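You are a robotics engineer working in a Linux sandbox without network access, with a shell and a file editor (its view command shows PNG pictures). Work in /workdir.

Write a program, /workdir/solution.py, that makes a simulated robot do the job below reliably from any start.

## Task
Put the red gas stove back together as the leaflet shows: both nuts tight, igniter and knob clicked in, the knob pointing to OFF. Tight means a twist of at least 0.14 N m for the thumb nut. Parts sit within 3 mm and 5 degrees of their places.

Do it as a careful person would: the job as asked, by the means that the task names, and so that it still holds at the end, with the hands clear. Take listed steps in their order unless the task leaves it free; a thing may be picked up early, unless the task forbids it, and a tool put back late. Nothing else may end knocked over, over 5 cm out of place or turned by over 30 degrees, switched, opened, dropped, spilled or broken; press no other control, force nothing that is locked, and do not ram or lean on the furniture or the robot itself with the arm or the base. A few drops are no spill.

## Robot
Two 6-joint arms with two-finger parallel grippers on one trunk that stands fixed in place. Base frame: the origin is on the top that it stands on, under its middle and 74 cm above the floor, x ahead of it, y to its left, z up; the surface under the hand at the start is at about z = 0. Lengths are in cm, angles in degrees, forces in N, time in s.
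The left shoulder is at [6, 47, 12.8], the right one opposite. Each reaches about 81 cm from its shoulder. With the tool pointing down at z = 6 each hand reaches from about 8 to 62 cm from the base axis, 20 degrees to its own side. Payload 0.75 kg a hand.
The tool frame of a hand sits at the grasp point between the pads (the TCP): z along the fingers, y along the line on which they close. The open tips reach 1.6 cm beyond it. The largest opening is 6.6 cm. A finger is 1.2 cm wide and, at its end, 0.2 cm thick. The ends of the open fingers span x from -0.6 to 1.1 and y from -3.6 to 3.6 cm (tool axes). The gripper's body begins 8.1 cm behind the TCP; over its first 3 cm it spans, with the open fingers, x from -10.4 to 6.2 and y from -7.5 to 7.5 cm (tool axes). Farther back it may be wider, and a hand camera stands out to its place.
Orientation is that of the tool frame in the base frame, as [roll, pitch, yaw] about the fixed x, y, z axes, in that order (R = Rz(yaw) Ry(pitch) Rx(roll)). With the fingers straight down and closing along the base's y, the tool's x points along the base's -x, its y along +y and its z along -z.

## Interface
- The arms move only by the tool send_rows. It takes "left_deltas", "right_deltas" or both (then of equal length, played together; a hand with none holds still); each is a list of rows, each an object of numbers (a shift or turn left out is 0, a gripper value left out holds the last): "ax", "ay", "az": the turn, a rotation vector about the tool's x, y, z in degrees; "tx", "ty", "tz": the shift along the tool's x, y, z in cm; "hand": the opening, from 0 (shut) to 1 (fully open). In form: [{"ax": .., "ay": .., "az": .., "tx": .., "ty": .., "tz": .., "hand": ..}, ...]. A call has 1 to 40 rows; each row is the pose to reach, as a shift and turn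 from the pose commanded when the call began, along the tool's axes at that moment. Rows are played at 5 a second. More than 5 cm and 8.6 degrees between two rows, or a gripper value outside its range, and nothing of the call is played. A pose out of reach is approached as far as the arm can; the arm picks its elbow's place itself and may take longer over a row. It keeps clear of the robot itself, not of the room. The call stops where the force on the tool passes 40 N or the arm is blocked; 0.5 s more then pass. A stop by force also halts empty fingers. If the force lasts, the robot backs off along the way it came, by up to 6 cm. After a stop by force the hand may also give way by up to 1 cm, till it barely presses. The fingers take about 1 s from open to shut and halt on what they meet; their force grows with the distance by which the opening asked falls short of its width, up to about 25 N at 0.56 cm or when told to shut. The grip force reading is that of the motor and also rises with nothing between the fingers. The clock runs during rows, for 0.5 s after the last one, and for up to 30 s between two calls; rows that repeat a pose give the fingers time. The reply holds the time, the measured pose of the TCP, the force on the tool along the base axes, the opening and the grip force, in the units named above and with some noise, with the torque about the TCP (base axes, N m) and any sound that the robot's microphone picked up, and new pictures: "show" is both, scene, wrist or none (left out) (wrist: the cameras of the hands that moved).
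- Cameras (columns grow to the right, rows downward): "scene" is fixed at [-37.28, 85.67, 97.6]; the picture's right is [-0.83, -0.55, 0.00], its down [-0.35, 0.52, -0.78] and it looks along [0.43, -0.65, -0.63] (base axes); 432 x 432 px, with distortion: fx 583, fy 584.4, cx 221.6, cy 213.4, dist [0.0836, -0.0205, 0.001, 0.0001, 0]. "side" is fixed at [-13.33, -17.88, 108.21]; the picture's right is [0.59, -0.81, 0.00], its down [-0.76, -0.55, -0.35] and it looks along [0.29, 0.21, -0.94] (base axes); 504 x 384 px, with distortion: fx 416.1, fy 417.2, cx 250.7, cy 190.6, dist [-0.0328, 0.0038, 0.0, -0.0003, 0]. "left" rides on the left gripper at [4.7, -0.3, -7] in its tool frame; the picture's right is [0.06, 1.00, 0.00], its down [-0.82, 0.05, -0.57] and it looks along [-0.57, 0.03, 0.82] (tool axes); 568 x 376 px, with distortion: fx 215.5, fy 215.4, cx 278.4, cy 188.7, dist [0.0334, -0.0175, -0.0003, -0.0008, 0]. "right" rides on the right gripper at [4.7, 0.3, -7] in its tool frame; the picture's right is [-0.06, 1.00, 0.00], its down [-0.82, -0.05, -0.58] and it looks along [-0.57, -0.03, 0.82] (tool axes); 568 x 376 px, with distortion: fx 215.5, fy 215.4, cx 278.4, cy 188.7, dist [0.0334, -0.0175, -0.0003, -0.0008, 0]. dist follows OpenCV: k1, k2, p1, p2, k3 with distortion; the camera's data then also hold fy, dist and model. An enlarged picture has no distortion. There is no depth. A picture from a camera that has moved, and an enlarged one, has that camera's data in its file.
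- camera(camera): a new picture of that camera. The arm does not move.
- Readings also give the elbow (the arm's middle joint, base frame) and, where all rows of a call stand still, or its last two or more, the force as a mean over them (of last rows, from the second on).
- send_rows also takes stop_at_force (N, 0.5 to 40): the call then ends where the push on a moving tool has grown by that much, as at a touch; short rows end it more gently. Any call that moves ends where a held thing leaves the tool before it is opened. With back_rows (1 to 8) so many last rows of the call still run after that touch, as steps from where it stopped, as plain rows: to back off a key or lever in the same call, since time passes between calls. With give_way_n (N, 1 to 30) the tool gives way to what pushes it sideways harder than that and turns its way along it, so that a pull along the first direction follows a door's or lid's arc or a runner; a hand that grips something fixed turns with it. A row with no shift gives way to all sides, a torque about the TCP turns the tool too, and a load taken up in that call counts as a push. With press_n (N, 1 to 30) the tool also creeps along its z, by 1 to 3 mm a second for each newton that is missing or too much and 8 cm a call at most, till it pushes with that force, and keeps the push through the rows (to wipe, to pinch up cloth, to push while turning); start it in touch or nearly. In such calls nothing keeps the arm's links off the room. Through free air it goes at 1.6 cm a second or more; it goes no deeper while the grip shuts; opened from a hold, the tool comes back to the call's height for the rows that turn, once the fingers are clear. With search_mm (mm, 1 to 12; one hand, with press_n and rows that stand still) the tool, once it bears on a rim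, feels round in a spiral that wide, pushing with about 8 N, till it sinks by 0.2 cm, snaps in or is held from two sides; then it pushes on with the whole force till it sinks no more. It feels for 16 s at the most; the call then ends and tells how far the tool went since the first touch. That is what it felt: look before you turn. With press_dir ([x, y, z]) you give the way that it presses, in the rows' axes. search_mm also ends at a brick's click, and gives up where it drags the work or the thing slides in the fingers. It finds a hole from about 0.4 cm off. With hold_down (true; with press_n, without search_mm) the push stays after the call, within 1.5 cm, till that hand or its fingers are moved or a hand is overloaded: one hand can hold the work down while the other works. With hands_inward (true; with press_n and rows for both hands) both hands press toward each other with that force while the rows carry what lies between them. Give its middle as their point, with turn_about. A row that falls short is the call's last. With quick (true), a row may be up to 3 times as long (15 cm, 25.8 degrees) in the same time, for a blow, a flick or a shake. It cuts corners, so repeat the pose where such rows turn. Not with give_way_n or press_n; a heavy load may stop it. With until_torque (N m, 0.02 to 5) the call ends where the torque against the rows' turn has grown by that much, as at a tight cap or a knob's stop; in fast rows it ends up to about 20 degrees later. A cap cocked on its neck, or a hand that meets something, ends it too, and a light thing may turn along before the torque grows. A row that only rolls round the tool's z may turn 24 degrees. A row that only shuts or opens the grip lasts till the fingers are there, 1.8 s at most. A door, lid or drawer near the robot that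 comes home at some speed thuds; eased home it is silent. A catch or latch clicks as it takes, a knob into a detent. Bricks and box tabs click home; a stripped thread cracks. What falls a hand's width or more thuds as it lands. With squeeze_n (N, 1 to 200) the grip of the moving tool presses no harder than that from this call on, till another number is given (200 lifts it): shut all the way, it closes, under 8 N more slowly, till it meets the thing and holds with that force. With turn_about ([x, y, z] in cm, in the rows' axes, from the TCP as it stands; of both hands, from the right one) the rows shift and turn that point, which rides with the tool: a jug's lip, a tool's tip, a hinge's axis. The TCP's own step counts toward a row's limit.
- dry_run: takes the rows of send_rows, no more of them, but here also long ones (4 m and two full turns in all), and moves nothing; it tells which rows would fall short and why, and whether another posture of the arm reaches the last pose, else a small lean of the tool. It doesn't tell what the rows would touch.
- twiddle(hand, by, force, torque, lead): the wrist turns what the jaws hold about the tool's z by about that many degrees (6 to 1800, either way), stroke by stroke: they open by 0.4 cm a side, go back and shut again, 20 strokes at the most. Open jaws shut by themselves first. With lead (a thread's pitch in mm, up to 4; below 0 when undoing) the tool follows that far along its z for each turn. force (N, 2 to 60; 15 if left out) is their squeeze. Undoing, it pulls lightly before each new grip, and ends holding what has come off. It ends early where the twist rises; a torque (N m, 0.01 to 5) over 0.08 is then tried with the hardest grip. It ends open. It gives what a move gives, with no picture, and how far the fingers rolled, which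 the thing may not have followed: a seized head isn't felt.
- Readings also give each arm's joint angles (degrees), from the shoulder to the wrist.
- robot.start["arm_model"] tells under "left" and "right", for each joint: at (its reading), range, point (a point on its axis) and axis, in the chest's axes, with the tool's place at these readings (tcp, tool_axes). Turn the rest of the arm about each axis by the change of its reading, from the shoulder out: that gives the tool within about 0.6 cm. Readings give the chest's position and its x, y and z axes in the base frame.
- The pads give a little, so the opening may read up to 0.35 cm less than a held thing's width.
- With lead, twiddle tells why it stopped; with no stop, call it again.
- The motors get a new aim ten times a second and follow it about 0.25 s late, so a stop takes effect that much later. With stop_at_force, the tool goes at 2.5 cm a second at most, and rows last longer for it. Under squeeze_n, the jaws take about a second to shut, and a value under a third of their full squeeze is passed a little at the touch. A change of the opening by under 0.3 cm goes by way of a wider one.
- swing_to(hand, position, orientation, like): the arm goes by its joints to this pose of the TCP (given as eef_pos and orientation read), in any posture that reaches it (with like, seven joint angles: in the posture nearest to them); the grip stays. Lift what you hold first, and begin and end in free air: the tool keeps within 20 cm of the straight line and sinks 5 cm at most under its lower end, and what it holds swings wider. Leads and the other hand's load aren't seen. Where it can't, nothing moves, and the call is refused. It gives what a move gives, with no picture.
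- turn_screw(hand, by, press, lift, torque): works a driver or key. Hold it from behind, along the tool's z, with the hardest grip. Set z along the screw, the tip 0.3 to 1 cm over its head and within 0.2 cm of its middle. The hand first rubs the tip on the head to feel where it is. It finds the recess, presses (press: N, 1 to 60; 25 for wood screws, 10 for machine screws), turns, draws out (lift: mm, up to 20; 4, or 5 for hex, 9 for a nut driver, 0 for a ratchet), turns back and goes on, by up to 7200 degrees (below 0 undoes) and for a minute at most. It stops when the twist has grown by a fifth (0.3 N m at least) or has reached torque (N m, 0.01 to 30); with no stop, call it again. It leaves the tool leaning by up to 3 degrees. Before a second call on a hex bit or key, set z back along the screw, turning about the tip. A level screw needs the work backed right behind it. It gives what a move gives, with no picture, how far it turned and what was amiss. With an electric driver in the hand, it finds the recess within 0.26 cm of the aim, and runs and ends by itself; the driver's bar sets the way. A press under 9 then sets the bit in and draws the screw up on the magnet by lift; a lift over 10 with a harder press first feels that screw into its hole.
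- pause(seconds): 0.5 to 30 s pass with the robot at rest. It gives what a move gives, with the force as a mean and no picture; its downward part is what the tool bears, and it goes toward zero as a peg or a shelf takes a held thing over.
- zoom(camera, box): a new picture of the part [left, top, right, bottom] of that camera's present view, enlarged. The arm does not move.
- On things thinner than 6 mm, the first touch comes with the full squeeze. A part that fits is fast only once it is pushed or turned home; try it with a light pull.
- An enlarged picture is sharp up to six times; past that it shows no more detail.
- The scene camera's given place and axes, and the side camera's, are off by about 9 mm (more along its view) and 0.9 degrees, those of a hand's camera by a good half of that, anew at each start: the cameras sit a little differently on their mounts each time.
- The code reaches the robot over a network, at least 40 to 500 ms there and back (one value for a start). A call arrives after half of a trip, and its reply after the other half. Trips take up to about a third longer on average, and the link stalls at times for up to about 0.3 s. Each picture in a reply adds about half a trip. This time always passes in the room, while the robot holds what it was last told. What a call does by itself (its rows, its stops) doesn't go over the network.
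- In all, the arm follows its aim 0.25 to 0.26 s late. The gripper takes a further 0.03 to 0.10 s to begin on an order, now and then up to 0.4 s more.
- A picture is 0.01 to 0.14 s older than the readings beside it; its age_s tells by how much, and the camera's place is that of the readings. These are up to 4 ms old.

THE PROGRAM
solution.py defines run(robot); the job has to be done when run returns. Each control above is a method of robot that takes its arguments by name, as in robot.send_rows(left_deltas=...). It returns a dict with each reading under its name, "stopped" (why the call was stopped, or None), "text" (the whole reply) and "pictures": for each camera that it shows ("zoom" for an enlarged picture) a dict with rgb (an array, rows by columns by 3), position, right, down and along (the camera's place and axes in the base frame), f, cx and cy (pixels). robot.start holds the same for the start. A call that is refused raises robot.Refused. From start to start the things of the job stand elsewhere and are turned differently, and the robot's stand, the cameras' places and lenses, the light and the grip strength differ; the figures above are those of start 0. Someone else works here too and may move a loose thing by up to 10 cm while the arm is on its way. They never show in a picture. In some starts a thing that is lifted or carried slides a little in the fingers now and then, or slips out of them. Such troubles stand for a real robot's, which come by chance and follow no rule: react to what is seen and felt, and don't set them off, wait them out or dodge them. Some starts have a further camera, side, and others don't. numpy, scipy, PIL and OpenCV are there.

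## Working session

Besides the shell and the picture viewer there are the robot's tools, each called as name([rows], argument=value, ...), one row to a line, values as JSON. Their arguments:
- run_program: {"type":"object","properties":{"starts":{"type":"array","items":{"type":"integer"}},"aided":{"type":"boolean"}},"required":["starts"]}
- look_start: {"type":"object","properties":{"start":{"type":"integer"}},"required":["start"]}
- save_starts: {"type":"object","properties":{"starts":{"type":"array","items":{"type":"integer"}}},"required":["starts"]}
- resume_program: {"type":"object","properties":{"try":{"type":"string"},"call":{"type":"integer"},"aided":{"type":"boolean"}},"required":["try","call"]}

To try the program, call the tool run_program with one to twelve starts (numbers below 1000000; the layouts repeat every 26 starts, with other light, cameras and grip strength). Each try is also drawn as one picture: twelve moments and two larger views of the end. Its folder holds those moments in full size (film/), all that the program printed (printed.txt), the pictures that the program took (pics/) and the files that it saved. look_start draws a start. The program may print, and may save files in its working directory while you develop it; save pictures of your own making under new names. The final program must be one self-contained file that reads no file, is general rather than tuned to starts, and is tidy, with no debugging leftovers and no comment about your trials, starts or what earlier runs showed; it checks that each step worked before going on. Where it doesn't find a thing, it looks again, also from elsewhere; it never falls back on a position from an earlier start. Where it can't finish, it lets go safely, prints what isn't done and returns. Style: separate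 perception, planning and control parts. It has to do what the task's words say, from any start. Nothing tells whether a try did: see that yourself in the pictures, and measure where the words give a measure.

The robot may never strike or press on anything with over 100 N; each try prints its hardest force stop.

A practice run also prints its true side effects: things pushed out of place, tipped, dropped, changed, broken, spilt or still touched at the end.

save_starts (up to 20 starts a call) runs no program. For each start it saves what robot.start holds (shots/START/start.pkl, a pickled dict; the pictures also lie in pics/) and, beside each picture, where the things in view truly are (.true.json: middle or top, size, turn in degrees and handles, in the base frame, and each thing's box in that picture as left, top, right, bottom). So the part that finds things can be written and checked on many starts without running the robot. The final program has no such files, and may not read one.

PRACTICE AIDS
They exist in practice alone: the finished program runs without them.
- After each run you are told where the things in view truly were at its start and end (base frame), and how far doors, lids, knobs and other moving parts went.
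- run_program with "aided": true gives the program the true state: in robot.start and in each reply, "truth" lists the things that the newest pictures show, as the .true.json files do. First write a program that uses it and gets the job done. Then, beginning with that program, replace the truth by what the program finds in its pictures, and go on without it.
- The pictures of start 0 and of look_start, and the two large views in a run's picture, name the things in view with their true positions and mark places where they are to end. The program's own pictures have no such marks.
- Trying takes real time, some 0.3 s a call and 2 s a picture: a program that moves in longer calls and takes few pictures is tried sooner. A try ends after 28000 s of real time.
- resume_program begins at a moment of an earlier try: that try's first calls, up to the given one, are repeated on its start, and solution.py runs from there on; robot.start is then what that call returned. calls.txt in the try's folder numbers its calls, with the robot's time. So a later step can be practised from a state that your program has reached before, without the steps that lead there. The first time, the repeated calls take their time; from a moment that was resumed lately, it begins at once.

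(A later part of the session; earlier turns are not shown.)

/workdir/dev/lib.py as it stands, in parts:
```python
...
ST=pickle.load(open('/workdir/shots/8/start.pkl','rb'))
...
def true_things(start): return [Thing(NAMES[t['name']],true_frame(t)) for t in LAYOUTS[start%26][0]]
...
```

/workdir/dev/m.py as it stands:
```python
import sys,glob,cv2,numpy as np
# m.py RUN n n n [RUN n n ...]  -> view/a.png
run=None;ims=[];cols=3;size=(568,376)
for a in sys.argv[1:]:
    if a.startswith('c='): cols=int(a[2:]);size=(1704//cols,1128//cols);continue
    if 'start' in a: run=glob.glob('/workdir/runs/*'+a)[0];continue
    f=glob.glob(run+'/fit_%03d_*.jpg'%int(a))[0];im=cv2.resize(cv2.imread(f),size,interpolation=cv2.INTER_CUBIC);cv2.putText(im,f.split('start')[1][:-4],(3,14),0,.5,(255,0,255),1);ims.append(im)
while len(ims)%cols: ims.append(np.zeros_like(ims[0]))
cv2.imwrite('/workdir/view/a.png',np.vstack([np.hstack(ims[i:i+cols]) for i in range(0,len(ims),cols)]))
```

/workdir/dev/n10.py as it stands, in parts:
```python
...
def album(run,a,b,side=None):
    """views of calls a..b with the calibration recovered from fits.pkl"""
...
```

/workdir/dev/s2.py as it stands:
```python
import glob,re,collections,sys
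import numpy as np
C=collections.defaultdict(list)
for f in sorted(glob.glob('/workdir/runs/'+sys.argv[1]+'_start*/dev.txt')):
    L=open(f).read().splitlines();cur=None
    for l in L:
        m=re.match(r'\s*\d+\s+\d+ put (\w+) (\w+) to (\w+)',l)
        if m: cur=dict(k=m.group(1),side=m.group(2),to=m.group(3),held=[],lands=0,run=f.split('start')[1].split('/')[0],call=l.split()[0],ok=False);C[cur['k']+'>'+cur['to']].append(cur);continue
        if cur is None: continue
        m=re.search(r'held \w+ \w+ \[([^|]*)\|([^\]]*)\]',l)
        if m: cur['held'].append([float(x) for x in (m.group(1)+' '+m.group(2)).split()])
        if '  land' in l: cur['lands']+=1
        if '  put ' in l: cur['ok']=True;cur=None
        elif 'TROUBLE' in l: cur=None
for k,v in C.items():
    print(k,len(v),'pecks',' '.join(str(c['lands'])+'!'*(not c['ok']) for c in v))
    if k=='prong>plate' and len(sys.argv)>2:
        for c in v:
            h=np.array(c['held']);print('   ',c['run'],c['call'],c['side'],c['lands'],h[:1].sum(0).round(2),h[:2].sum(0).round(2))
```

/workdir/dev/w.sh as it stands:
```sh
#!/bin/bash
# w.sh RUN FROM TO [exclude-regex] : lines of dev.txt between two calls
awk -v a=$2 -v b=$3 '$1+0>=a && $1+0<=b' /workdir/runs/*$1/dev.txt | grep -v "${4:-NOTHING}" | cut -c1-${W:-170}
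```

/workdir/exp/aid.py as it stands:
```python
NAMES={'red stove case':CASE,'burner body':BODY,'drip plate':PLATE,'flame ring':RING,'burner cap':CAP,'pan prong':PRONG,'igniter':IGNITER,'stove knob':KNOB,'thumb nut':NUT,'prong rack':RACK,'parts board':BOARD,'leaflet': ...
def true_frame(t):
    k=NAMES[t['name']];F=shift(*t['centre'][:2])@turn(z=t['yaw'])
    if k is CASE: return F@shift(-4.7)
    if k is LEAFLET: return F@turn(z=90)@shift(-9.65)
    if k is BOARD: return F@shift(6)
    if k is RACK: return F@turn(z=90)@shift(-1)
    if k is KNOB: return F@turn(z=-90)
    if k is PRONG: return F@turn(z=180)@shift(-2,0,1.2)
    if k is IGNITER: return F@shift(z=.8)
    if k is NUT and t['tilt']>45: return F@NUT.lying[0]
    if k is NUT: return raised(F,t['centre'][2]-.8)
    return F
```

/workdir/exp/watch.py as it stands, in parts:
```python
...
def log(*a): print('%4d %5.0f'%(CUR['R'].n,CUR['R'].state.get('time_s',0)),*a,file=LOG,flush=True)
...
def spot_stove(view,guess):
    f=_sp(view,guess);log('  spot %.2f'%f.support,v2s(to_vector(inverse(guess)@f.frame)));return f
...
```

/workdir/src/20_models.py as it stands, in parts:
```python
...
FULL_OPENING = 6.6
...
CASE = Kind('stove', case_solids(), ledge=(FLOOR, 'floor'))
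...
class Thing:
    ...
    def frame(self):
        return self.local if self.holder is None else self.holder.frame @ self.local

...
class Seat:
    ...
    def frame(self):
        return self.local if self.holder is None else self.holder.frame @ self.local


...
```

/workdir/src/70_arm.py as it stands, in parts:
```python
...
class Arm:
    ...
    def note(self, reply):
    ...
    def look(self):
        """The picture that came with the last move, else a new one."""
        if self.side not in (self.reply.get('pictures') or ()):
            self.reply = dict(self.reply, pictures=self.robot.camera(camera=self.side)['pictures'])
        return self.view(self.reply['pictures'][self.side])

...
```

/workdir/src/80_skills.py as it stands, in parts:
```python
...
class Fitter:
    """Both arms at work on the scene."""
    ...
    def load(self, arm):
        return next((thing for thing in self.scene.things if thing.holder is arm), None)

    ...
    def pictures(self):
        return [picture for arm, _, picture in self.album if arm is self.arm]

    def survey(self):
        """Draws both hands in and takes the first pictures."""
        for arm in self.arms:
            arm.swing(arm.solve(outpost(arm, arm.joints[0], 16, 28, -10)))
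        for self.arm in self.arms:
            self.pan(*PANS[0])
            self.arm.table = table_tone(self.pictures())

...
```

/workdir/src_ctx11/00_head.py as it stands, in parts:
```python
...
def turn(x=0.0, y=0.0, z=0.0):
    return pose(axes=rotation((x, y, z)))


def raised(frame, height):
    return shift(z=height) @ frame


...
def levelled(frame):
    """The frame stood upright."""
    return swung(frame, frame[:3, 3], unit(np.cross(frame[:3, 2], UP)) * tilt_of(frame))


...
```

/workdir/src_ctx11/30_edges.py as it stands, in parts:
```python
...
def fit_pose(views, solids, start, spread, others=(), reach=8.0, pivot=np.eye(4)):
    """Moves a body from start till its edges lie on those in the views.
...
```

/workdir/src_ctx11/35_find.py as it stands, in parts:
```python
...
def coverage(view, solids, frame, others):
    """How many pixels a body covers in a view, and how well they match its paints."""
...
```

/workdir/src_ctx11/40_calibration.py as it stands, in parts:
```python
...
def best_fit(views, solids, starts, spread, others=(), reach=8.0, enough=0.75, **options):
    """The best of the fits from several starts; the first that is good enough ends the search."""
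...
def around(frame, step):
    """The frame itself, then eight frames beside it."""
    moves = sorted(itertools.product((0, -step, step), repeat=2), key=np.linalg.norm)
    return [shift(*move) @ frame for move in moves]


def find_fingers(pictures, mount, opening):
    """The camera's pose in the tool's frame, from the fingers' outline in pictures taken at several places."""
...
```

View /workdir/view/a.png

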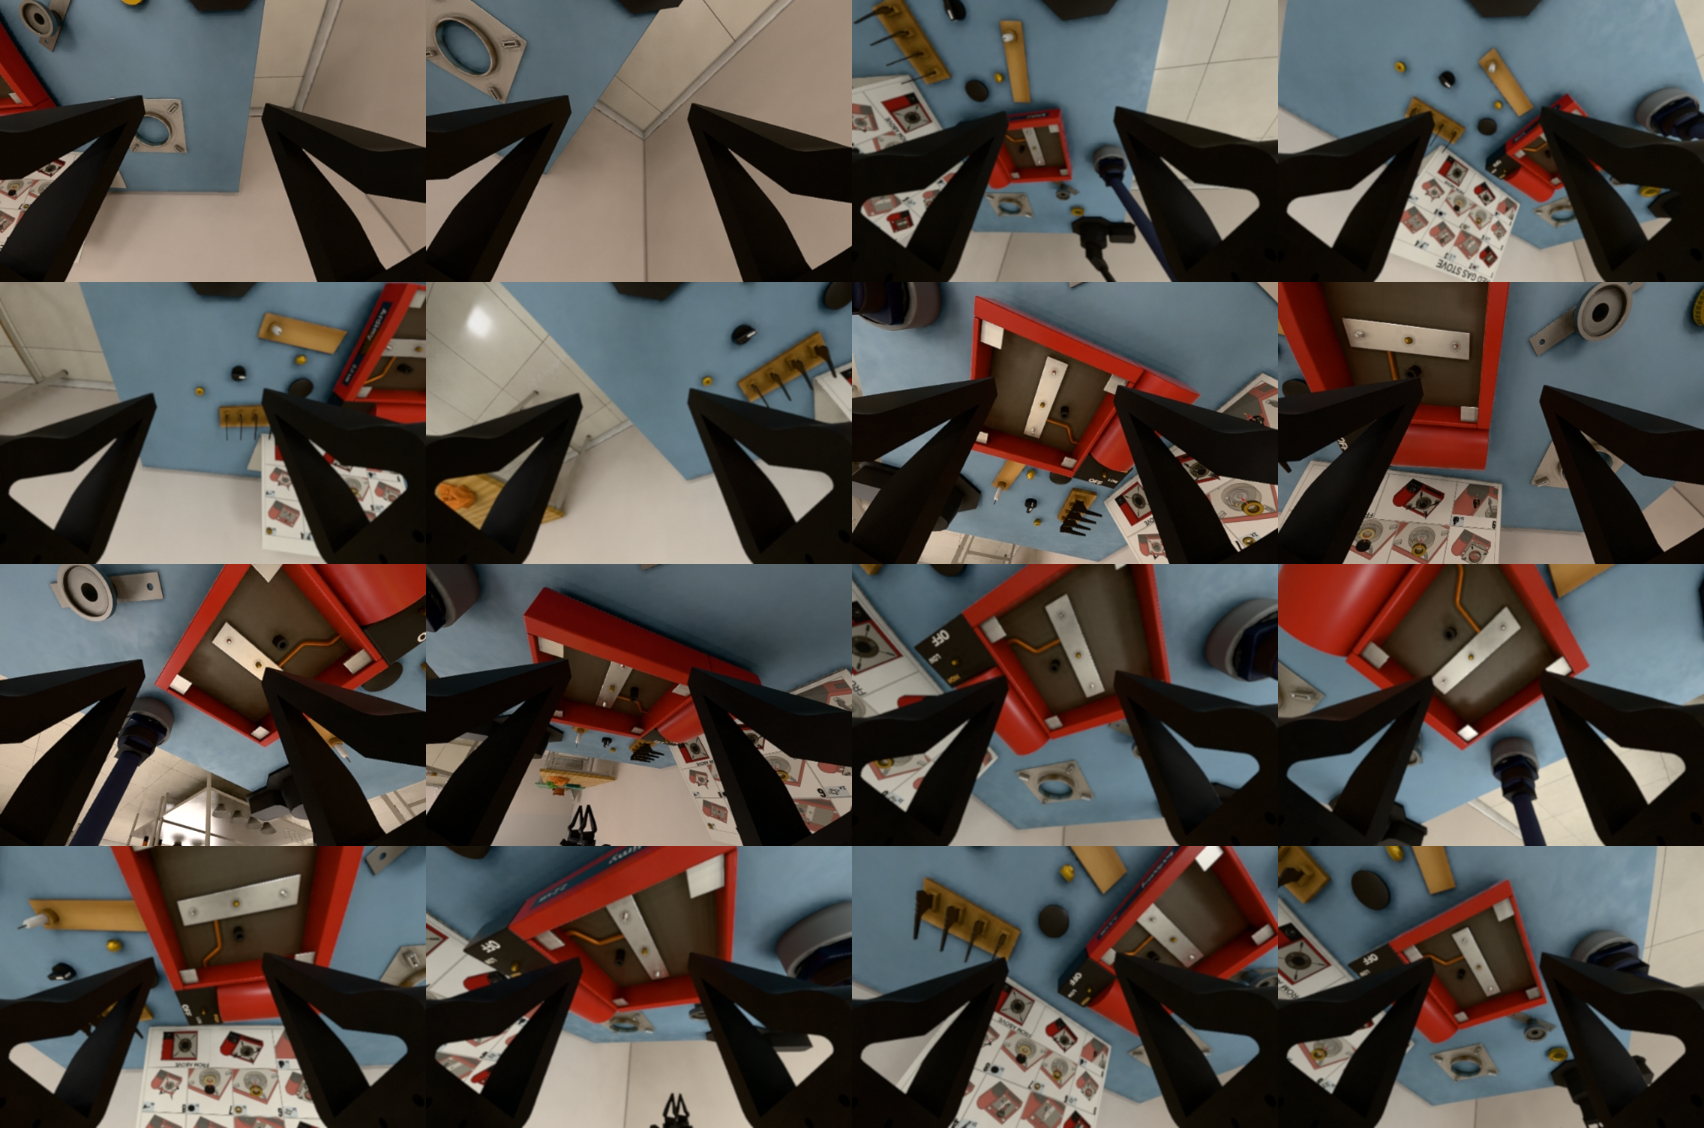

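```bash
cd /workdir/dev && cat > fake.py <<'EOF'
from lib import *
class Fake:
    Refused=KeyError
    def __init__(s,run):
        s.number=int(run.split('start')[1]);L=load(run.split('/')[-1]);s.L=L
        s.shots={h:[e for e in L if e['name']=='send_rows' and h+'_deltas' in e['args'] and 'rgb' in (e['r'].get('pictures') or {}).get(h,{}) and e['tag'].startswith('keep')] for h in ('left','right')}
        st=dict(text='',arm_model=ST['arm_model'],pictures={});st['chest position']=[e for e in L if e['r'].get('chest position') is not None][0]['r']['chest position']
        for h in s.shots:
            e=s.shots[h][0];st['pictures'][h]=e['r']['pictures'][h];st.update({k:v for k,v in e['r'].items() if k.startswith(h)})
        s.start=st
def fitter_of(run):
    R=Fake(run);F=Fitter(R)
    def shoot(goal):
        a=F.arm;e=R.shots[a.side].pop(0);a.note(e['r']);F.album.append((a,a.joints.copy(),e['r']['pictures'][a.side]))
    F.shoot=shoot;F.park=lambda a:None;F.R=R
    for a in F.arms: a.swing=lambda j:None
    return F
RUNS=[r for r in sorted(glob.glob('/workdir/runs/02[2-9]_start*')+glob.glob('/workdir/runs/03*_start*')) if os.path.exists(r+'/log.pkl')]
EOF
cat > f1.py <<'EOF'
from fake import *
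for run in RUNS[int(sys.argv[1])::2]:
    try: F=fitter_of(run)
    except Exception as e: print(run[-12:],'skip',repr(e));continue
    F.survey();true=[t for t in true_things(F.R.number) if t.kind is CASE][0].frame;out=''
    for a in F.arms:
        F.arm=a;a.mount=find_fingers(F.pictures(),a.mount,FULL_OPENING)[0];guess=true
        for k in range(4):
            F.shoot(None);v=a.look();f=best_fit([v],CASE.solids,around(guess,1.2),(2,2,2,4,4,4),reach=16,enough=.6)
            if f.support<.55: f=spot_stove(v,guess)
            guess=raised(levelled(f.frame),-f.frame[2,3])
            fits=[f]+[fit_pose([v],CASE.solids,f.frame@turn(z=q),(2,2,2,4,4,4),reach=6) for q in (90,180,270)]
            r=[(x.support,coverage(v,CASE.solids,x.frame,[])[1]) for x in fits];o=max(r[1:],key=np.prod)
            out+=' %2.0f/%2.0f>%2.0f/%2.0f%s'%(r[0][0]*100,r[0][1]*100,o[0]*100,o[1]*100,'!' if np.prod(o)>np.prod(r[0])-.05 else ' ')
    print(run[-12:],out,flush=True)
EOF
export OMP_NUM_THREADS=1; (timeout 500 python3 f1.py 0 > /tmp/f0.txt 2>&1 &); timeout 500 python3 f1.py 1 > /tmp/f1.txt 2>&1; sleep 5; cat /tmp/f0.txt /tmp/f1.txt | sort | cut -c1-130
```

```text
022_start167  78/86>64/63  82/88>70/77  84/80>64/67  69/75>56/52  84/87>71/57  80/86>60/71  86/88>78/88  66/72>58/42 
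022_start168  80/85>61/52  78/91>63/66  79/82>67/66  69/84>61/49  86/93>68/80  80/86>68/77  86/91>68/70  75/90>57/70 
022_start178  72/85>63/45  96/91>70/64  88/81>72/58  75/81>63/32  80/91>60/79  81/85>65/76  86/89>62/64  67/81>49/66 
022_start181  81/86>54/70  91/87>74/65  83/81>70/67  72/87>52/71  87/86>72/48  85/75>72/65  89/89>65/67  66/69>36/52 
022_start183  84/87>59/65  87/87>72/74  81/82>68/71  80/85>60/70  83/79>70/43  86/73>69/57  88/84>65/58  70/79>31/60 
022_start185  70/86>48/69  81/84>63/54  79/83>67/71  75/83>53/67  90/92>77/54  87/89>70/71  81/91>58/67  64/78>32/57 
022_start188  78/91>55/72  87/92>72/79  85/90>72/77  72/87>56/76  91/89>73/50  77/86>70/73  93/90>72/70  65/73>52/34 
022_start191  77/82>59/59  85/86>72/64  85/83>61/69  72/80>53/58  86/86>69/58  86/83>66/61  80/86>76/53  65/72>62/45 
024_start208  78/81>67/71  89/84>72/75  85/71>71/68  71/72>62/64  88/85>69/74  89/78>75/72  83/84>63/75  75/86>55/71 
024_start210  91/89>71/56  89/87>66/59  82/82>68/59  76/73>62/35  76/91>57/78  81/80>68/72  87/87>68/68  65/82>50/66 
024_start212  87/86>70/57  87/90>64/67  85/81>71/67  68/78>61/39  77/88>57/70  81/86>72/81  86/86>65/73  63/89>51/67 
024_start213  82/85>62/55  90/90>67/65  86/74>74/57  78/75>67/36  85/88>62/67  87/83>67/74  89/87>69/77  75/87>56/62 
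024_start215  82/87>61/71  92/89>74/63  81/79>69/64  76/89>56/74  86/87>73/49  88/81>71/64  94/88>68/62  73/80>33/57 
024_start216  88/88>65/51  90/90>67/63  78/84>71/59  67/80>64/37  79/91>62/76  78/85>62/73  86/90>73/69  75/91>57/71 
024_start218  76/86>60/73  87/85>76/79  83/75>67/68  67/71>57/66  84/86>59/74  87/86>75/84  89/87>59/80  77/89>55/71 
024_start221  85/89>67/62  92/90>69/71  82/83>71/72  68/74>60/43  88/92>65/77  88/85>71/72  90/91>77/65  68/81>52/62 
026_start222  88/82>72/59  90/84>80/83  82/72>68/63  72/81>58/54  91/83>70/53  83/79>63/65  88/81>82/81! 76/78>62/40 
026_start223  77/87>57/73  79/87>66/66  78/85>67/75  70/85>53/64  91/88>76/55  90/83>70/66  80/92>59/67  67/81>55/34 
026_start224  86/76>66/46  92/80>72/58  83/69>72/54  76/76>67/39  84/86>63/65  89/78>75/72  92/84>72/77  76/87>59/67 
026_start225  88/82>72/59  92/88>70/70  81/75>72/68  67/73>56/41  88/89>65/73  82/79>66/68  86/89>65/66  73/88>54/66 
026_start226  86/84>70/69  87/90>67/63  82/73>69/56  70/78>61/52  88/91>64/74  86/81>75/72  84/89>68/70  72/86>54/63 
026_start227  86/84>75/57  89/83>80/83  90/78>75/64  74/80>64/52  79/84>69/55  77/86>58/68  88/87>81/88! 80/72>66/44 
026_start228  90/89>68/57  88/91>65/68  82/81>71/70  76/81>66/40  84/91>60/78  82/86>64/77  85/89>66/66  75/89>54/66 
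026_start229  81/88>63/56  88/89>65/64  80/79>66/60  71/76>61/39  84/92>64/75  84/83>66/73  86/88>69/71  76/87>55/63 
026_start231  87/89>67/55  92/92>67/73  82/82>74/77  60/71>54/34  77/88>59/65  77/86>67/77  68/85>52/79  73/89>54/59 
026_start232  80/87>62/56  91/92>68/66  80/80>67/64  66/76>61/38  83/90>57/71  85/89>70/80  79/90>56/75  76/90>59/68 
026_start233  81/89>55/73  93/90>74/68  83/86>69/73  70/87>50/71  90/90>76/55  88/85>75/78  90/90>65/70  65/74>34/58 
026_start234  85/74>69/67  88/78>79/72  78/65>64/57  72/69>59/62  88/77>69/65  82/70>70/59  88/81>69/72  74/85>55/70 
027_start235  79/86>58/66  91/82>60/72  83/76>72/65  74/86>57/71  88/78>75/46  88/69>69/52  88/80>63/56  82/79>64/32 
027_start236  84/87>65/60  87/89>65/62  84/80>69/61  72/78>60/42  81/90>64/80  83/82>70/74  88/88>71/72  68/78>53/64 
027_start237  85/85>69/65  81/84>68/67  77/73>67/63  75/84>57/68  87/85>75/67  85/77>70/63  86/89>66/65  75/77>67/50 
027_start238  81/86>63/56  89/85>67/66  82/78>71/64  69/73>62/37  79/85>58/67  83/83>66/75  80/84>60/70  61/83>48/64 
027_start239  84/65>67/39  87/77>63/51  83/61>70/43  76/64>67/29  80/88>59/66  85/84>68/74  87/86>69/78  72/89>56/62 
027_start240  82/90>57/73  86/92>70/77  86/90>72/77  75/85>57/74  85/86>67/49  73/84>68/68  89/89>70/70  57/70>27/58 
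027_start241  85/84>63/71  89/88>74/68  80/80>65/69  76/90>56/75  85/85>71/57  82/80>64/61  83/88>62/62  68/82>63/39 
027_start242  86/90>67/60  89/90>64/65  83/79>70/64  72/77>66/42  85/89>63/71  86/82>65/72  88/87>70/71  74/86>53/63 
027_start243  75/76>59/52  77/78>67/58  83/72>62/59  75/73>57/52  89/76>75/51  88/67>66/48  81/77>77/50  69/67>65/41 
027_start244  77/79>62/70  89/77>78/71  81/70>68/64  70/67>58/63  89/80>70/68  85/72>74/69  81/82>63/74  76/80>58/69 
```

```bash
cd /workdir && for f in runs/01[5-9]*/dev.txt runs/02*/dev.txt; do grep -H -A3 "TROUBLE.*\(left the tool\|no longer in\)" $f | grep "empty_hand .* TRUE" | sed 's#runs/##; s#/dev.txt##' | cut -c1-150; done; echo; grep -n "TROUBLE\|release nut\|read_nut\|put nut" runs/027_start236/dev.txt | cut -c1-200; echo;  grep -n "TROUBLE\|release nut\|read_nut\|put nut" runs/027_start244/dev.txt | cut -c1-200; python3 dev/s2.py 027 | cut -c1-200
```

```text
020_start181- 223   643 empty_hand nut TRUE [-20.   17.    2.7] (mine [-15.5  18.7   8.2]) foot 1.3 yaw -176 tilt 90
022_start181- 229   654 empty_hand nut TRUE [-26.2  21.3   3.1] foot 2.3 yaw 1 tilt 0 (mine [-15.7  14.2  11.8] y-44 t0)
024_start208-  48   172 empty_hand body TRUE [ 11.5 -24.6   2.4] foot 0.0 yaw -75 tilt 0 (mine [ 11.1 -24.6   4.4] y-75 t0)
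026_start224-  83   338 empty_hand nut TRUE [24.6 12.6  2.3] foot 1.5 yaw 6 tilt 0 (mine [28.2  8.4 11. ] y131 t1)
026_start224- 101   417 empty_hand nut TRUE [24.  12.2  2.9] foot 2.1 yaw 0 tilt 0 (mine [30.4  4.6 11. ] y131 t1)
026_start232- 308   923 empty_hand plate TRUE [-31.9   2.9   1. ] foot 0.0 yaw -7 tilt 0 (mine [-31.9   2.9   2.6] y170 t0)
026_start234-  73   231 empty_hand nut TRUE [ 1.7 37.5  1.3] foot 0.4 yaw -39 tilt 4 (mine [ 1.6 35.7  9.1] y-137 t1)
027_start243- 368  2225 empty_hand cap TRUE [ 0.  -0.2  9.4] foot 8.5 yaw 162 tilt 3 (mine [ 0.  -0.   9.6] y60 t0)

66:  69   451   read_nut 19 True tilt 0->0 moved [-0.24  0.06  0.11] turned 0 TRUE [ 19.3 -29.3   0.8] foot 0.0 yaw -130 tilt 0 (mine [ 19.2 -29.4   1. ] y78 t0)
73:  76   513 put nut right to stove
142: 174  1171   release nut True [-0.00 0.00 -0.50|0.0 -0.0 125.0] TRUE [-0.  -5.8  3.7] foot 2.9 yaw 16 tilt 0 (mine [ 0.  -5.8  3.7] y125 t0)
143: 178  1221   read_nut 47 True tilt 0->0 moved [-0.35  0.02  0.1 ] turned 0 TRUE [ 15.7 -22.6   0.8] foot 0.0 yaw -71 tilt 0 (mine [ 15.4 -22.8   1. ] y78 t0)
150: 184  1285 put nut right to table [14.  5.] t0
161: 199  1350   release nut True [0.04 -0.11 0.03|0.0 0.0 75.1] TRUE [ -6.4 -19.9   0.9] foot 0.1 yaw -67 tilt 0 (mine [ -6.5 -19.9   0.9] y153 t0)
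162: 205  1397   read_nut 54 True tilt 0->0 moved [ 0.12 -0.14  0.03] turned 75 TRUE [ -6.2 -20.1   0.8] foot 0.0 yaw -67 tilt 0 (mine [ -6.3 -19.8   0.9] y78 t0)
169: 210  1429 put nut left to stove
183: 219  1537 TROUBLE Trouble the nut has come off its stud 0.01
198: 230  1660 TROUBLE Trouble the nut has come off its stud 0.06
269: 350  2344   release nut True [-0.08 0.06 -0.50|1.5 0.5 125.2] TRUE [0.  5.8 3.7] foot 2.9 yaw 160 tilt 0 (mine [-0.1  5.9  3.7] y125 t1)

66:  66   406   read_nut 19 True tilt 0->0 moved [-0.1  -0.23  0.1 ] turned 0 TRUE [10.3 16.5  0.8] foot 0.0 yaw -129 tilt 0 (mine [10.2 16.7  1. ] y178 t0)
73:  77   503 put nut left to stove
147: 175  1203   release nut False [-0.07 -0.23 -0.51|-4.8 10.2 125.0] TRUE [ 0.  -5.8  3.7] foot 2.9 yaw 60 tilt 0 (mine [-0.1 -5.9  3.7] y126 t9)
157: 195  1365 TROUBLE Trouble the hand does not get to the thumb nut 
178: 223  1561   release nut True [-0.17 -0.18 -0.50|-0.0 9.4 124.7] TRUE [-0.  -5.8  3.7] foot 2.9 yaw 75 tilt 0 (mine [-0.1 -5.9  3.7] y125 t8)
179: 229  1644   read_nut 68 True tilt 0->0 moved [-0.25  0.32 -0.58] turned 0 TRUE [ 4.8 45.3  0.8] foot 0.0 yaw -44 tilt 0 (mine [ 4.8 45.2  0.4] y-179 t0)
180: 229  1644 TROUBLE Trouble no way to move the thumb nut 
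185: 238  1720   read_nut 70 True tilt 0->0 moved [-0.18  0.11  0.03] turned 0 TRUE [ 4.8 45.3  0.8] foot 0.0 yaw -44 tilt 0 (mine [ 4.8 45.4  1. ] y-179 t0)
192: 247  1765 put nut right to stove
260: 351  2149   release nut True [0.00 0.00 -0.50|0.0 -0.0 -55.1] TRUE [-0.   5.8  3.7] foot 2.9 yaw -140 tilt 0 (mine [0.  5.8 3.7] y-55 t0)
igniter>stove 9 pecks 1 1 1 1 1 1 1 1 1
body>stove 9 pecks 2 1 1 1 1 1 1 1 1
nut>stove 18 pecks 1 1 1 1 1 1 1 1 1 1 1 1 1 1 1 1 1 1
plate>stove 9 pecks 1 1 1 1 1 1 1 3 1
ring>body 9 pecks 1 1 1 1 1 1 1 1 1
cap>ring 10 pecks 1 1 1 1 1 1 1 1 0! 1
prong>plate 45 pecks 1 1 1 1 1 1 1 1 1 1 1 1 1 1 1 1 1 1 1 3 9! 4 1 2 1 1 1 1 1 1 1 1 1 1 7 1 1 1 1 1 4 1 1 1 1
knob>stove 8 pecks 1! 1 1 3! 2 1 1 1
nut>table 4 pecks 1 1 1 1
knob>table 4 pecks 1 1 1 1
```

```bash
cd /workdir && W=150 dev/w.sh 027_start236 210 245 | head -44; echo; W=150 dev/w.sh 027_start244 170 229; python3 dev/m.py 027_start236 60 61 62 027_start244 $(awk '$1==175 && $3=="fit"{print $4}' runs/027_start244/dev.txt | head -2 | tr '\n' ' ') 68
```

```text
 210  1429   lift nut width 2.01
 210  1429 put nut left to stove
 211  1448   fit 57 stove  0.67/423 [0.03 -0.03 0.12|-0.6 0.0 -0.4] z 0.12
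 212  1448   fit 58 nut  0.51/316 [0.08 0.12 -0.15|0.5 0.4 0.0] z 5.87
 212  1448   held nut True [-0.14 0.01 0.15|-0.7 -0.1 0.0]
 213  1488   fit 59 stove  0.72/368 [-0.01 0.07 -0.01|-0.5 0.0 -0.1] z 0.11
 214  1488   fit 60 nut  0.50/329 [0.05 0.04 -0.03|1.0 -0.6 0.0] z 4.08
 214  1488   held nut True [-0.04 -0.01 0.03|-0.2 -1.1 0.0]
 214  1488   settle [0.13 0.05 0.01]
 216  1531   land [-0.11 -0.01 -0.06]
 216  1531   sink [-0.11 -0.01 -0.06][-0.4, -1.0, -0.6]
 216  1531   put latched=False lean 1
 218  1537   fit 61 stove  0.59/434 [0.01 0.02 0.02|-0.3 0.0 0.0] z 0.13
 219  1537   fit 62 nut  0.39/310 [-0.33 -0.09 -0.06|-4.4 7.9 -0.0] z 3.29
 219  1537   misfit nut inf inf
 219  1537 TROUBLE Trouble the nut has come off its stud 0.01
 219  1537 empty_hand nut TRUE [0.  5.5 4.3] foot 3.4 yaw -15 tilt 4 (mine [-0.   5.8  4.2] y125 t0)
 221  1580   empty_hand False
 222  1580 look_round nut
 224  1600   fit 63 stove  0.83/396 [0.04 -0.03 -0.15|-0.2 -0.1 0.3] z -0.02
 224  1600   fit 65 nut x2 0.91/87 [-0.30 -0.12 0.23|4.0 0.9 0.0] z 3.60
 224  1600 reach_for nut left lean 4 cost 0.0 to stove
 225  1610   fit 66 stove  0.73/546 [0.00 0.01 0.09|-0.3 -0.2 -0.1] z 0.07
 225  1610   fit 67 nut  0.77/61 [0.00 0.00 -0.02|-0.0 0.0 0.0] z 3.57
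 226  1636   settle [0.00 0.04 -0.09]
 227  1636   fit 68 nut  0.57/358 [-0.00 0.01 -0.14|-0.0 0.1 0.0] z 3.43
 227  1636   reach_for True
 229  1660   fit 69 stove  0.65/465 [-0.07 -0.11 0.04|-0.4 0.0 -0.2] z 0.11
 230  1660   fit 70 nut  0.62/405 [0.73 0.76 0.21|28.0 -23.8 -1.8] z 3.61
 230  1660   misfit nut 0.53 36.8
 230  1660 TROUBLE Trouble the nut has come off its stud 0.06
 230  1660 empty_hand nut TRUE [0.  5.6 4.3] foot 3.4 yaw -16 tilt 4 (mine [0.1 5.5 4.2] y125 t4)
 232  1703   empty_hand False
 233  1703 look_round nut
 235  1719   fit 71 stove  0.82/413 [0.02 -0.02 -0.16|-0.2 -0.1 0.3] z -0.05
 235  1719   fit 73 nut x2 0.92/88 [0.32 0.14 0.15|-2.7 -0.9 -0.0] z 3.56
 235  1719 reach_for nut left lean 1 cost 0.0 to stove
 236  1733   fit 74 stove  0.73/509 [0.00 0.01 0.18|-0.4 -0.1 -0.2] z 0.14
 236  1733   fit 75 nut  0.81/64 [0.01 -0.02 -0.04|-0.0 0.0 0.0] z 3.51
 242  1776   settle [0.01 -0.01 0.20]
 243  1776   fit 76 nut  0.61/354 [0.01 0.08 -0.17|-0.1 0.0 0.0] z 3.34

 172  1169   fit 44 stove  0.79/572 [0.00 -0.01 -0.02|-0.0 -0.0 0.0] z 0.03
 174  1203   fit 45 stove  0.69/722 [0.07 -0.05 0.07|-0.5 0.3 -0.0] z 0.10
 175  1203   fit 47 nut x2 0.49/519 [0.07 0.24 -0.02|9.2 -0.4 -0.0] z 2.81
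 175  1203   misfit nut 0.13 9.2
 175  1203   fit 49 nut x2 0.50/515 [0.06 0.23 -0.01|9.2 -0.2 -0.0] z 2.82
 175  1203   release nut False [-0.07 -0.23 -0.51|-4.8 10.2 125.0] TRUE [ 0.  -5.8  3.7] foot 2.9 yaw 60 tilt 0 (mine [-0.1 -5.9  3.7] y126 t9)
 175  1203 reach_for nut left lean 9 cost 0.0 to stove
 176  1266   fit 50 stove  0.67/613 [-0.05 0.08 -0.11|-0.0 -0.1 0.0] z -0.01
 176  1266   fit 51 nut  0.92/61 [-0.01 0.02 -0.02|-0.0 0.0 0.0] z 2.85
 182  1311   settle [0.03 0.00 0.45]
 183  1311   fit 52 nut  0.43/344 [0.03 -0.09 -0.00|0.0 -0.3 -0.1] z 2.85
 188  1342   settle [0.04 0.05 0.47]
 189  1342   fit 53 nut  0.43/323 [0.04 -0.07 0.01|-0.2 -0.6 -0.1] z 2.87
 194  1365   settle [0.06 0.03 0.41]
 195  1365   fit 54 nut  0.44/335 [0.05 -0.06 -0.04|0.0 -0.2 -0.0] z 2.82
 195  1365 TROUBLE Trouble the hand does not get to the thumb nut 
 195  1365 empty_hand nut TRUE [ 0.  -5.8  3.7] foot 2.9 yaw 59 tilt 0 (mine [-0.2 -5.7  3.6] y126 t9)
 197  1384   empty_hand False
 198  1384 look_round nut
 200  1399   fit 55 stove  0.82/645 [0.18 -0.16 -0.05|-0.2 0.2 -0.1] z -0.05
 200  1399   fit 57 nut x2 0.93/87 [-0.01 0.19 -0.06|-2.3 -3.1 -0.5] z 2.74
 200  1399 reach_for nut left lean 8 cost 0.0 to stove
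 201  1411   fit 58 stove  0.65/589 [-0.11 -0.05 0.13|-0.1 0.0 -0.1] z 0.08
 201  1411   fit 59 nut  0.88/64 [0.01 -0.04 0.01|-0.0 -0.0 -0.0] z 2.76
 207  1454   settle [0.04 -0.02 -0.01]
 208  1454   fit 60 nut  0.20/329 [0.00 -0.03 -0.00|-0.2 -0.5 -0.1] z 2.75
 208  1454   reach_for True
 210  1469   fit 61 stove  0.55/424 [0.12 -0.35 0.03|-0.3 0.3 -1.0] z 0.10
 211  1469   fit 62 nut  0.65/347 [-0.11 -0.12 -0.12|-4.3 2.9 0.1] z 2.73
 211  1469   misfit nut 0.12 5.2
 215  1520   settle [0.02 -0.13 -0.04]
 217  1526   screw_down -0.34! -0.14!
 220  1533   fit 63 stove  0.79/604 [0.19 -0.34 -0.06|-0.1 -0.0 -0.8] z 0.04
 222  1561   fit 64 stove  0.61/733 [-0.03 0.11 -0.09|0.2 -0.2 0.1] z -0.05
 223  1561   fit 66 nut x2 0.66/532 [-0.17 -0.14 -0.16|-4.2 4.9 0.3] z 2.73
 223  1561   misfit nut 0.13 6.5
 223  1561   release nut True [-0.17 -0.18 -0.50|-0.0 9.4 124.7] TRUE [-0.  -5.8  3.7] foot 2.9 yaw 75 tilt 0 (mine [-0.1 -5.9  3.7] y125 t8)
 229  1644   read_nut 68 True tilt 0->0 moved [-0.25  0.32 -0.58] turned 0 TRUE [ 4.8 45.3  0.8] foot 0.0 yaw -44 tilt 0 (mine [ 4.8 45.2  0.4] y-179 
 229  1644 TROUBLE Trouble no way to move the thumb nut 
 229  1644 empty_hand nut TRUE [ 4.8 45.3  0.8] foot 0.0 yaw -44 tilt 0 (mine [ 4.8 45.2  0.4] y-179 t0)
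```

View /workdir/view/a.png

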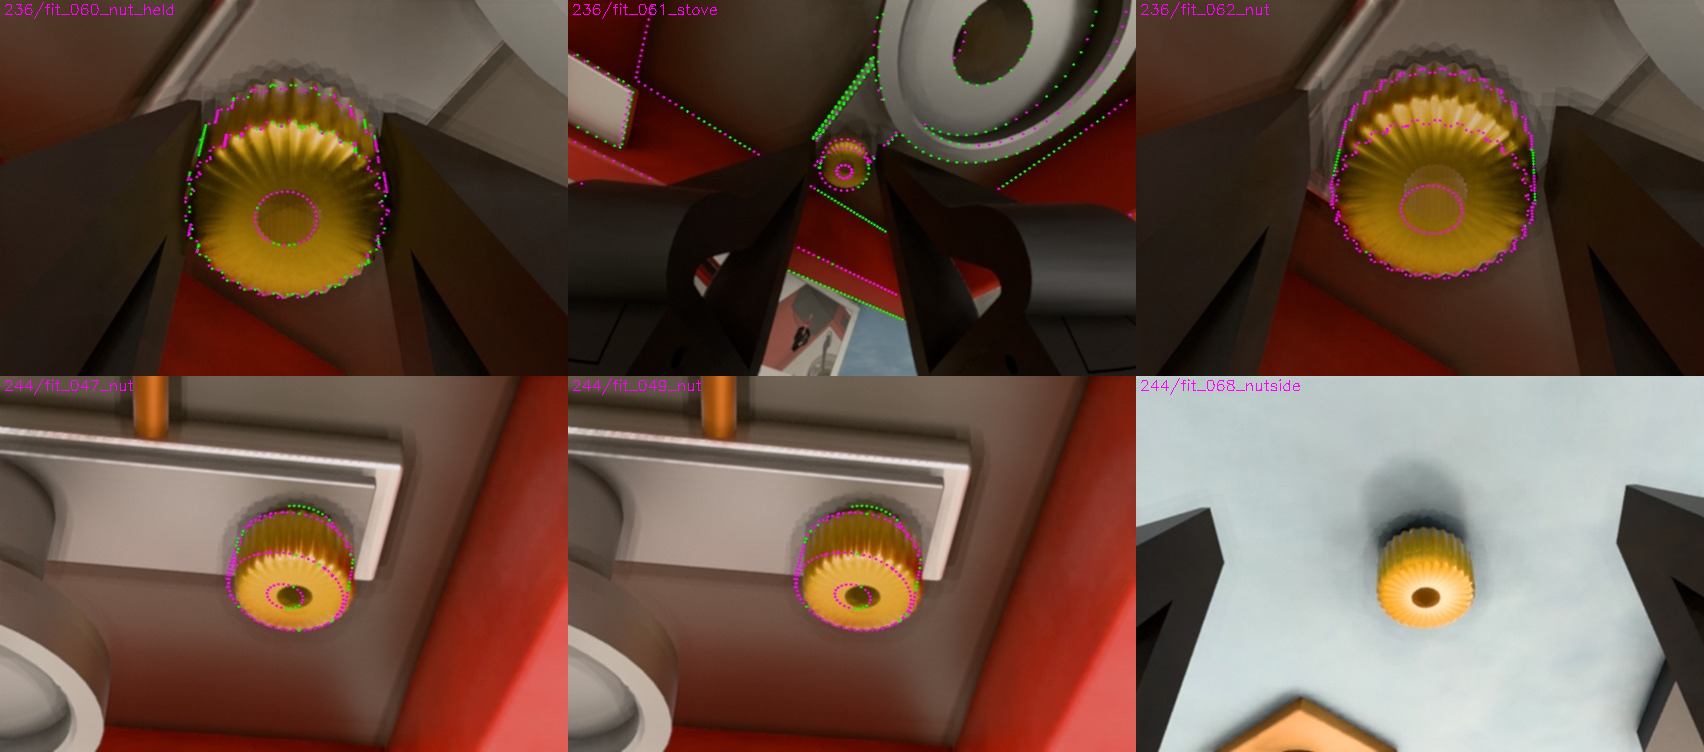

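```bash
cd /workdir && W=130 dev/w.sh 027_start236 243 275 | head -24; echo; a=$(grep "TROUBLE.*prong" runs/027_start238/dev.txt | head -1 | awk '{print $1}'); grep "reach_for prong\|put prong\|release prong\|empty_hand prong" runs/027_start238/dev.txt | cut -c1-190;  W=110 dev/w.sh 027_start238 $((a-75)) $a "settle\|stove\|plate \|press" | tail -36
```

```text
 243  1776   fit 76 nut  0.61/354 [0.01 0.08 -0.17|-0.1 0.0 0.0] z 3.34
 247  1803   settle [0.03 -0.05 -0.03]
 248  1803   fit 77 nut  0.60/350 [0.00 -0.00 0.02|-0.1 -0.0 -0.0] z 3.36
 248  1803   reach_for True
 250  1817   fit 78 stove  0.71/440 [-0.06 0.05 -0.00|-0.3 0.0 -0.2] z 0.13
 251  1817   fit 79 nut  0.61/355 [-0.04 -0.04 -0.13|-0.7 0.7 0.0] z 3.21
 251  1817   misfit nut 0.10 1.0
 254  1866   settle [-0.01 -0.01 -0.31]
 259  1879   settle [0.05 0.09 -0.04]
 261  1885   settle [0.01 -0.02 0.07]
 263  1891   settle [-0.03 -0.08 -0.07]
 265  1897   fit 80 stove  0.73/447 [-0.13 0.01 -0.01|-0.4 -0.0 0.5] z 0.12
 266  1897   fit 81 nut  0.60/355 [0.02 -0.07 0.02|-1.5 -0.1 0.0] z 3.28
 266  1897   misfit nut 0.05 1.5
 269  1941   settle [0.04 -0.01 0.03]
 271  1947   settle [-0.02 -0.09 0.11]
 273  1953   settle [-0.06 0.00 0.06]
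 275  1959   settle [0.00 -0.11 0.18]

 350  2343 reach_for prong right lean 8 cost 1.4 to plate
 360  2399 put prong right to plate
 375  2464   release prong True [0.00 0.00 -0.00|-0.0 -0.0 -0.3] TRUE [ 5.7 -5.7  8.5] foot 6.3 yaw -45 tilt 0 (mine [ 5.6 -5.8  8.4] y134 t0)
 375  2464 reach_for prong left lean 0 cost 0.7 to plate
 385  2508 put prong left to plate
 397  2564   release prong True [0.00 0.00 0.00|-0.0 0.0 0.0] TRUE [-5.6  5.6  8.5] foot 6.3 yaw 135 tilt 0 (mine [-5.7  5.6  8.4] y-45 t0)
 397  2564 reach_for prong right lean 8 cost 1.1 to plate
 405  2594 put prong right to plate
 424  2683   release prong True [-0.00 0.00 0.00|-0.0 0.0 -0.1] TRUE [ 5.6 -5.7  8.5] foot 6.3 yaw -44 tilt 0 (mine [ 5.7 -5.8  8.4] y135 t1)
 424  2683 reach_for prong left lean 1 cost 0.7 to plate
 437  2769 put prong left to plate
 453  2841   release prong True [-0.00 0.00 0.00|0.0 0.0 -0.1] TRUE [-5.7 -5.6  8.5] foot 6.3 yaw -135 tilt 0 (mine [-5.9 -5.7  8.4] y45 t0)
 453  2841 reach_for prong right lean 16 cost 1.6 to plate
 460  2870 put prong right to plate
 490  3046   release prong True [0.00 0.00 -0.00|-0.0 -0.0 0.0] TRUE [ 5.5 -5.6  8.5] foot 6.3 yaw -45 tilt 0 (mine [ 5.5 -5.8  8.4] y135 t0)
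 490  3046 reach_for prong left lean 0 cost 0.5 to plate
 502  3107 put prong left to plate
 574  3364 empty_hand prong TRUE [6.  6.2 9.8] foot 6.7 yaw 46 tilt 13 (mine [ 5.8  5.8 10.3] y-136 t2)
 575  3367 put prong left to plate
 613  3478   release prong False [-0.39 -0.18 0.62|-1.2 29.4 0.4] TRUE [ 5.4 -5.3  7.8] foot 4.0 yaw -45 tilt 29 (mine [ 5.4 -5.2  7.8] y135 t29)
 616  3504 reach_for prong left lean 29 cost 5.0 to plate
 623  3530 put prong left to plate
 638  3595   release prong True [0.00 0.00 0.00|0.0 -0.0 -0.1] TRUE [5.4 5.4 8.4] foot 5.9 yaw 45 tilt 4 (mine [5.7 5.7 8.4] y-135 t1)
 638  3595 reach_for prong right lean 16 cost 1.6 to plate
 645  3628 put prong right to plate
 673  3734   release prong True [-0.00 0.00 0.00|-0.0 0.0 -0.4] TRUE [ 5.6 -5.9  8.5] foot 6.3 yaw -45 tilt 0 (mine [ 5.7 -5.9  8.5] y134 t0)
 507  3144   land [0.09 -0.07 0.59]
 509  3149   sink [0.18 -0.24 1.49][8.6, -9.6, 6.8]
 512  3156   fit 196 prong  0.97/118 [0.00 -0.01 -0.02|-0.2 -0.0 -0.0] z 8.22
 512  3156   held prong True [0.00 0.00 0.02|0.1 -0.2 0.0]
 515  3176   land [0.01 -0.09 0.58]
 517  3181   sink [0.09 -0.16 1.47][7.4, -7.4, 4.4]
 520  3188   fit 199 prong  0.95/118 [0.00 -0.01 -0.02|-0.2 -0.1 -0.0] z 8.14
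 520  3188   held prong True [0.00 0.00 0.02|0.1 -0.2 0.0]
 524  3204   land [-0.05 -0.06 0.43]
 526  3210   sink [-0.01 -0.10 1.34][4.4, -4.3, 3.0]
 529  3216   fit 202 prong  0.90/118 [-0.03 0.01 -0.03|-0.2 0.1 0.0] z 7.78
 529  3216   held prong True [0.03 -0.01 0.03|0.2 -0.1 -0.0]
 531  3227   land [0.03 -0.10 0.53]
 533  3232   sink [0.13 -0.19 1.27][-1.5, 1.5, -0.8]
 536  3239   fit 205 prong  0.90/118 [0.02 -0.02 -0.00|-0.2 -0.2 -0.1] z 8.00
 536  3239   held prong True [-0.01 0.00 0.00|0.1 -0.3 0.1]
 539  3254   land [0.01 -0.04 0.29]
 541  3260   sink [0.08 -0.19 1.23][9.8, -11.9, 10.5]
 544  3266   fit 208 prong  0.87/118 [0.01 -0.02 -0.01|-0.2 -0.1 0.1] z 7.97
 544  3266   held prong True [-0.01 -0.01 0.01|0.1 -0.2 -0.1]
 547  3282   land [-0.06 0.04 0.23]
 549  3288   sink [-0.00 -0.02 1.14][3.3, -4.8, 7.9]
 552  3295   fit 211 prong  0.87/118 [0.02 -0.01 -0.01|-0.2 -0.2 -0.0] z 7.92
 552  3295   held prong True [-0.01 0.00 0.01|0.0 -0.3 0.0]
 553  3302   land [-0.03 -0.06 0.48]
 556  3310   sink [0.02 -0.14 1.14][3.0, -4.5, 5.5]
 559  3317   fit 214 prong  0.81/53 [0.02 -0.01 -0.01|-0.2 -0.2 -0.1] z 8.07
 559  3317   held prong True [-0.01 0.00 0.01|0.0 -0.3 0.1]
 561  3328   land [-0.05 -0.05 0.19]
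 563  3333   sink [0.13 -0.23 1.09][-1.0, 2.0, 3.3]
 566  3340   fit 217 prong  0.87/53 [0.01 -0.01 -0.00|-0.2 -0.2 -0.0] z 8.00
 566  3340   held prong True [-0.01 0.00 0.01|0.0 -0.3 0.0]
 570  3354   land [-0.02 -0.00 0.32]
 572  3360   sink [0.08 -0.11 1.23][10.3, -10.3, 10.6]
 574  3364 TROUBLE Trouble the pan prong does not go into its place 
 574  3364 empty_hand prong TRUE [6.  6.2 9.8] foot 6.7 yaw 46 tilt 13 (mine [ 5.8  5.8 10.3] y-136 t2)
```

```bash
cd /workdir && W=130 dev/w.sh 027_start238 490 507; python3 dev/m.py 027_start238 $(awk '$1>=490 && $1<=507 && $3=="fit" && $5=="prong"{print $4}' runs/027_start238/dev.txt | tr '\n' ' ') 196 217
```

```text
 490  3046   fit 184 prong x2 0.82/312 [0.03 0.05 -0.06|0.4 -0.4 -0.0] z 6.29
 490  3046   misfit prong 0.03 0.5
 490  3046   release prong True [0.00 0.00 -0.00|-0.0 -0.0 0.0] TRUE [ 5.5 -5.6  8.5] foot 6.3 yaw -45 tilt 0 (mine [ 5.5 -5.8  8.
 490  3046 reach_for prong left lean 0 cost 0.5 to plate
 493  3081   fit 185 stove  0.74/353 [0.04 0.19 0.10|0.5 0.6 0.3] z 0.08
 493  3081   fit 186 prong  0.82/51 [0.02 -0.02 0.00|0.0 0.0 0.4] z 6.31
 499  3100   settle [-0.03 0.01 -0.00]
 500  3100   fit 187 prong  0.86/131 [0.05 0.06 -0.02|0.1 0.1 0.2] z 6.30
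 500  3100   reach_for True
 502  3107   lift prong width 0.2
 502  3107 put prong left to plate
 503  3113   fit 188 stove  0.61/285 [0.15 0.04 -0.13|-0.1 0.1 0.0] z -0.05
 503  3113   fit 189 plate  0.86/114 [0.01 0.01 -0.00|0.0 -0.0 0.1] z 6.04
 503  3113   fit 190 prong  0.96/117 [0.00 -0.00 -0.02|-0.2 -0.0 -0.3] z 9.31
 503  3113   held prong True [0.00 0.01 0.02|0.1 -0.1 0.3]
 504  3131   fit 191 stove  0.64/275 [0.05 -0.00 -0.02|-0.1 -0.1 0.1] z -0.07
 504  3131   fit 192 plate  0.86/116 [-0.00 0.00 -0.00|0.0 -0.0 -0.0] z 6.04
 504  3131   fit 193 prong  0.97/118 [-0.01 -0.02 -0.01|-0.3 -0.0 0.0] z 7.86
 504  3131   held prong True [0.00 -0.02 0.01|0.2 -0.2 -0.0]
 504  3131   settle [-0.03 0.00 -0.05]
 507  3144   land [0.09 -0.07 0.59]
```

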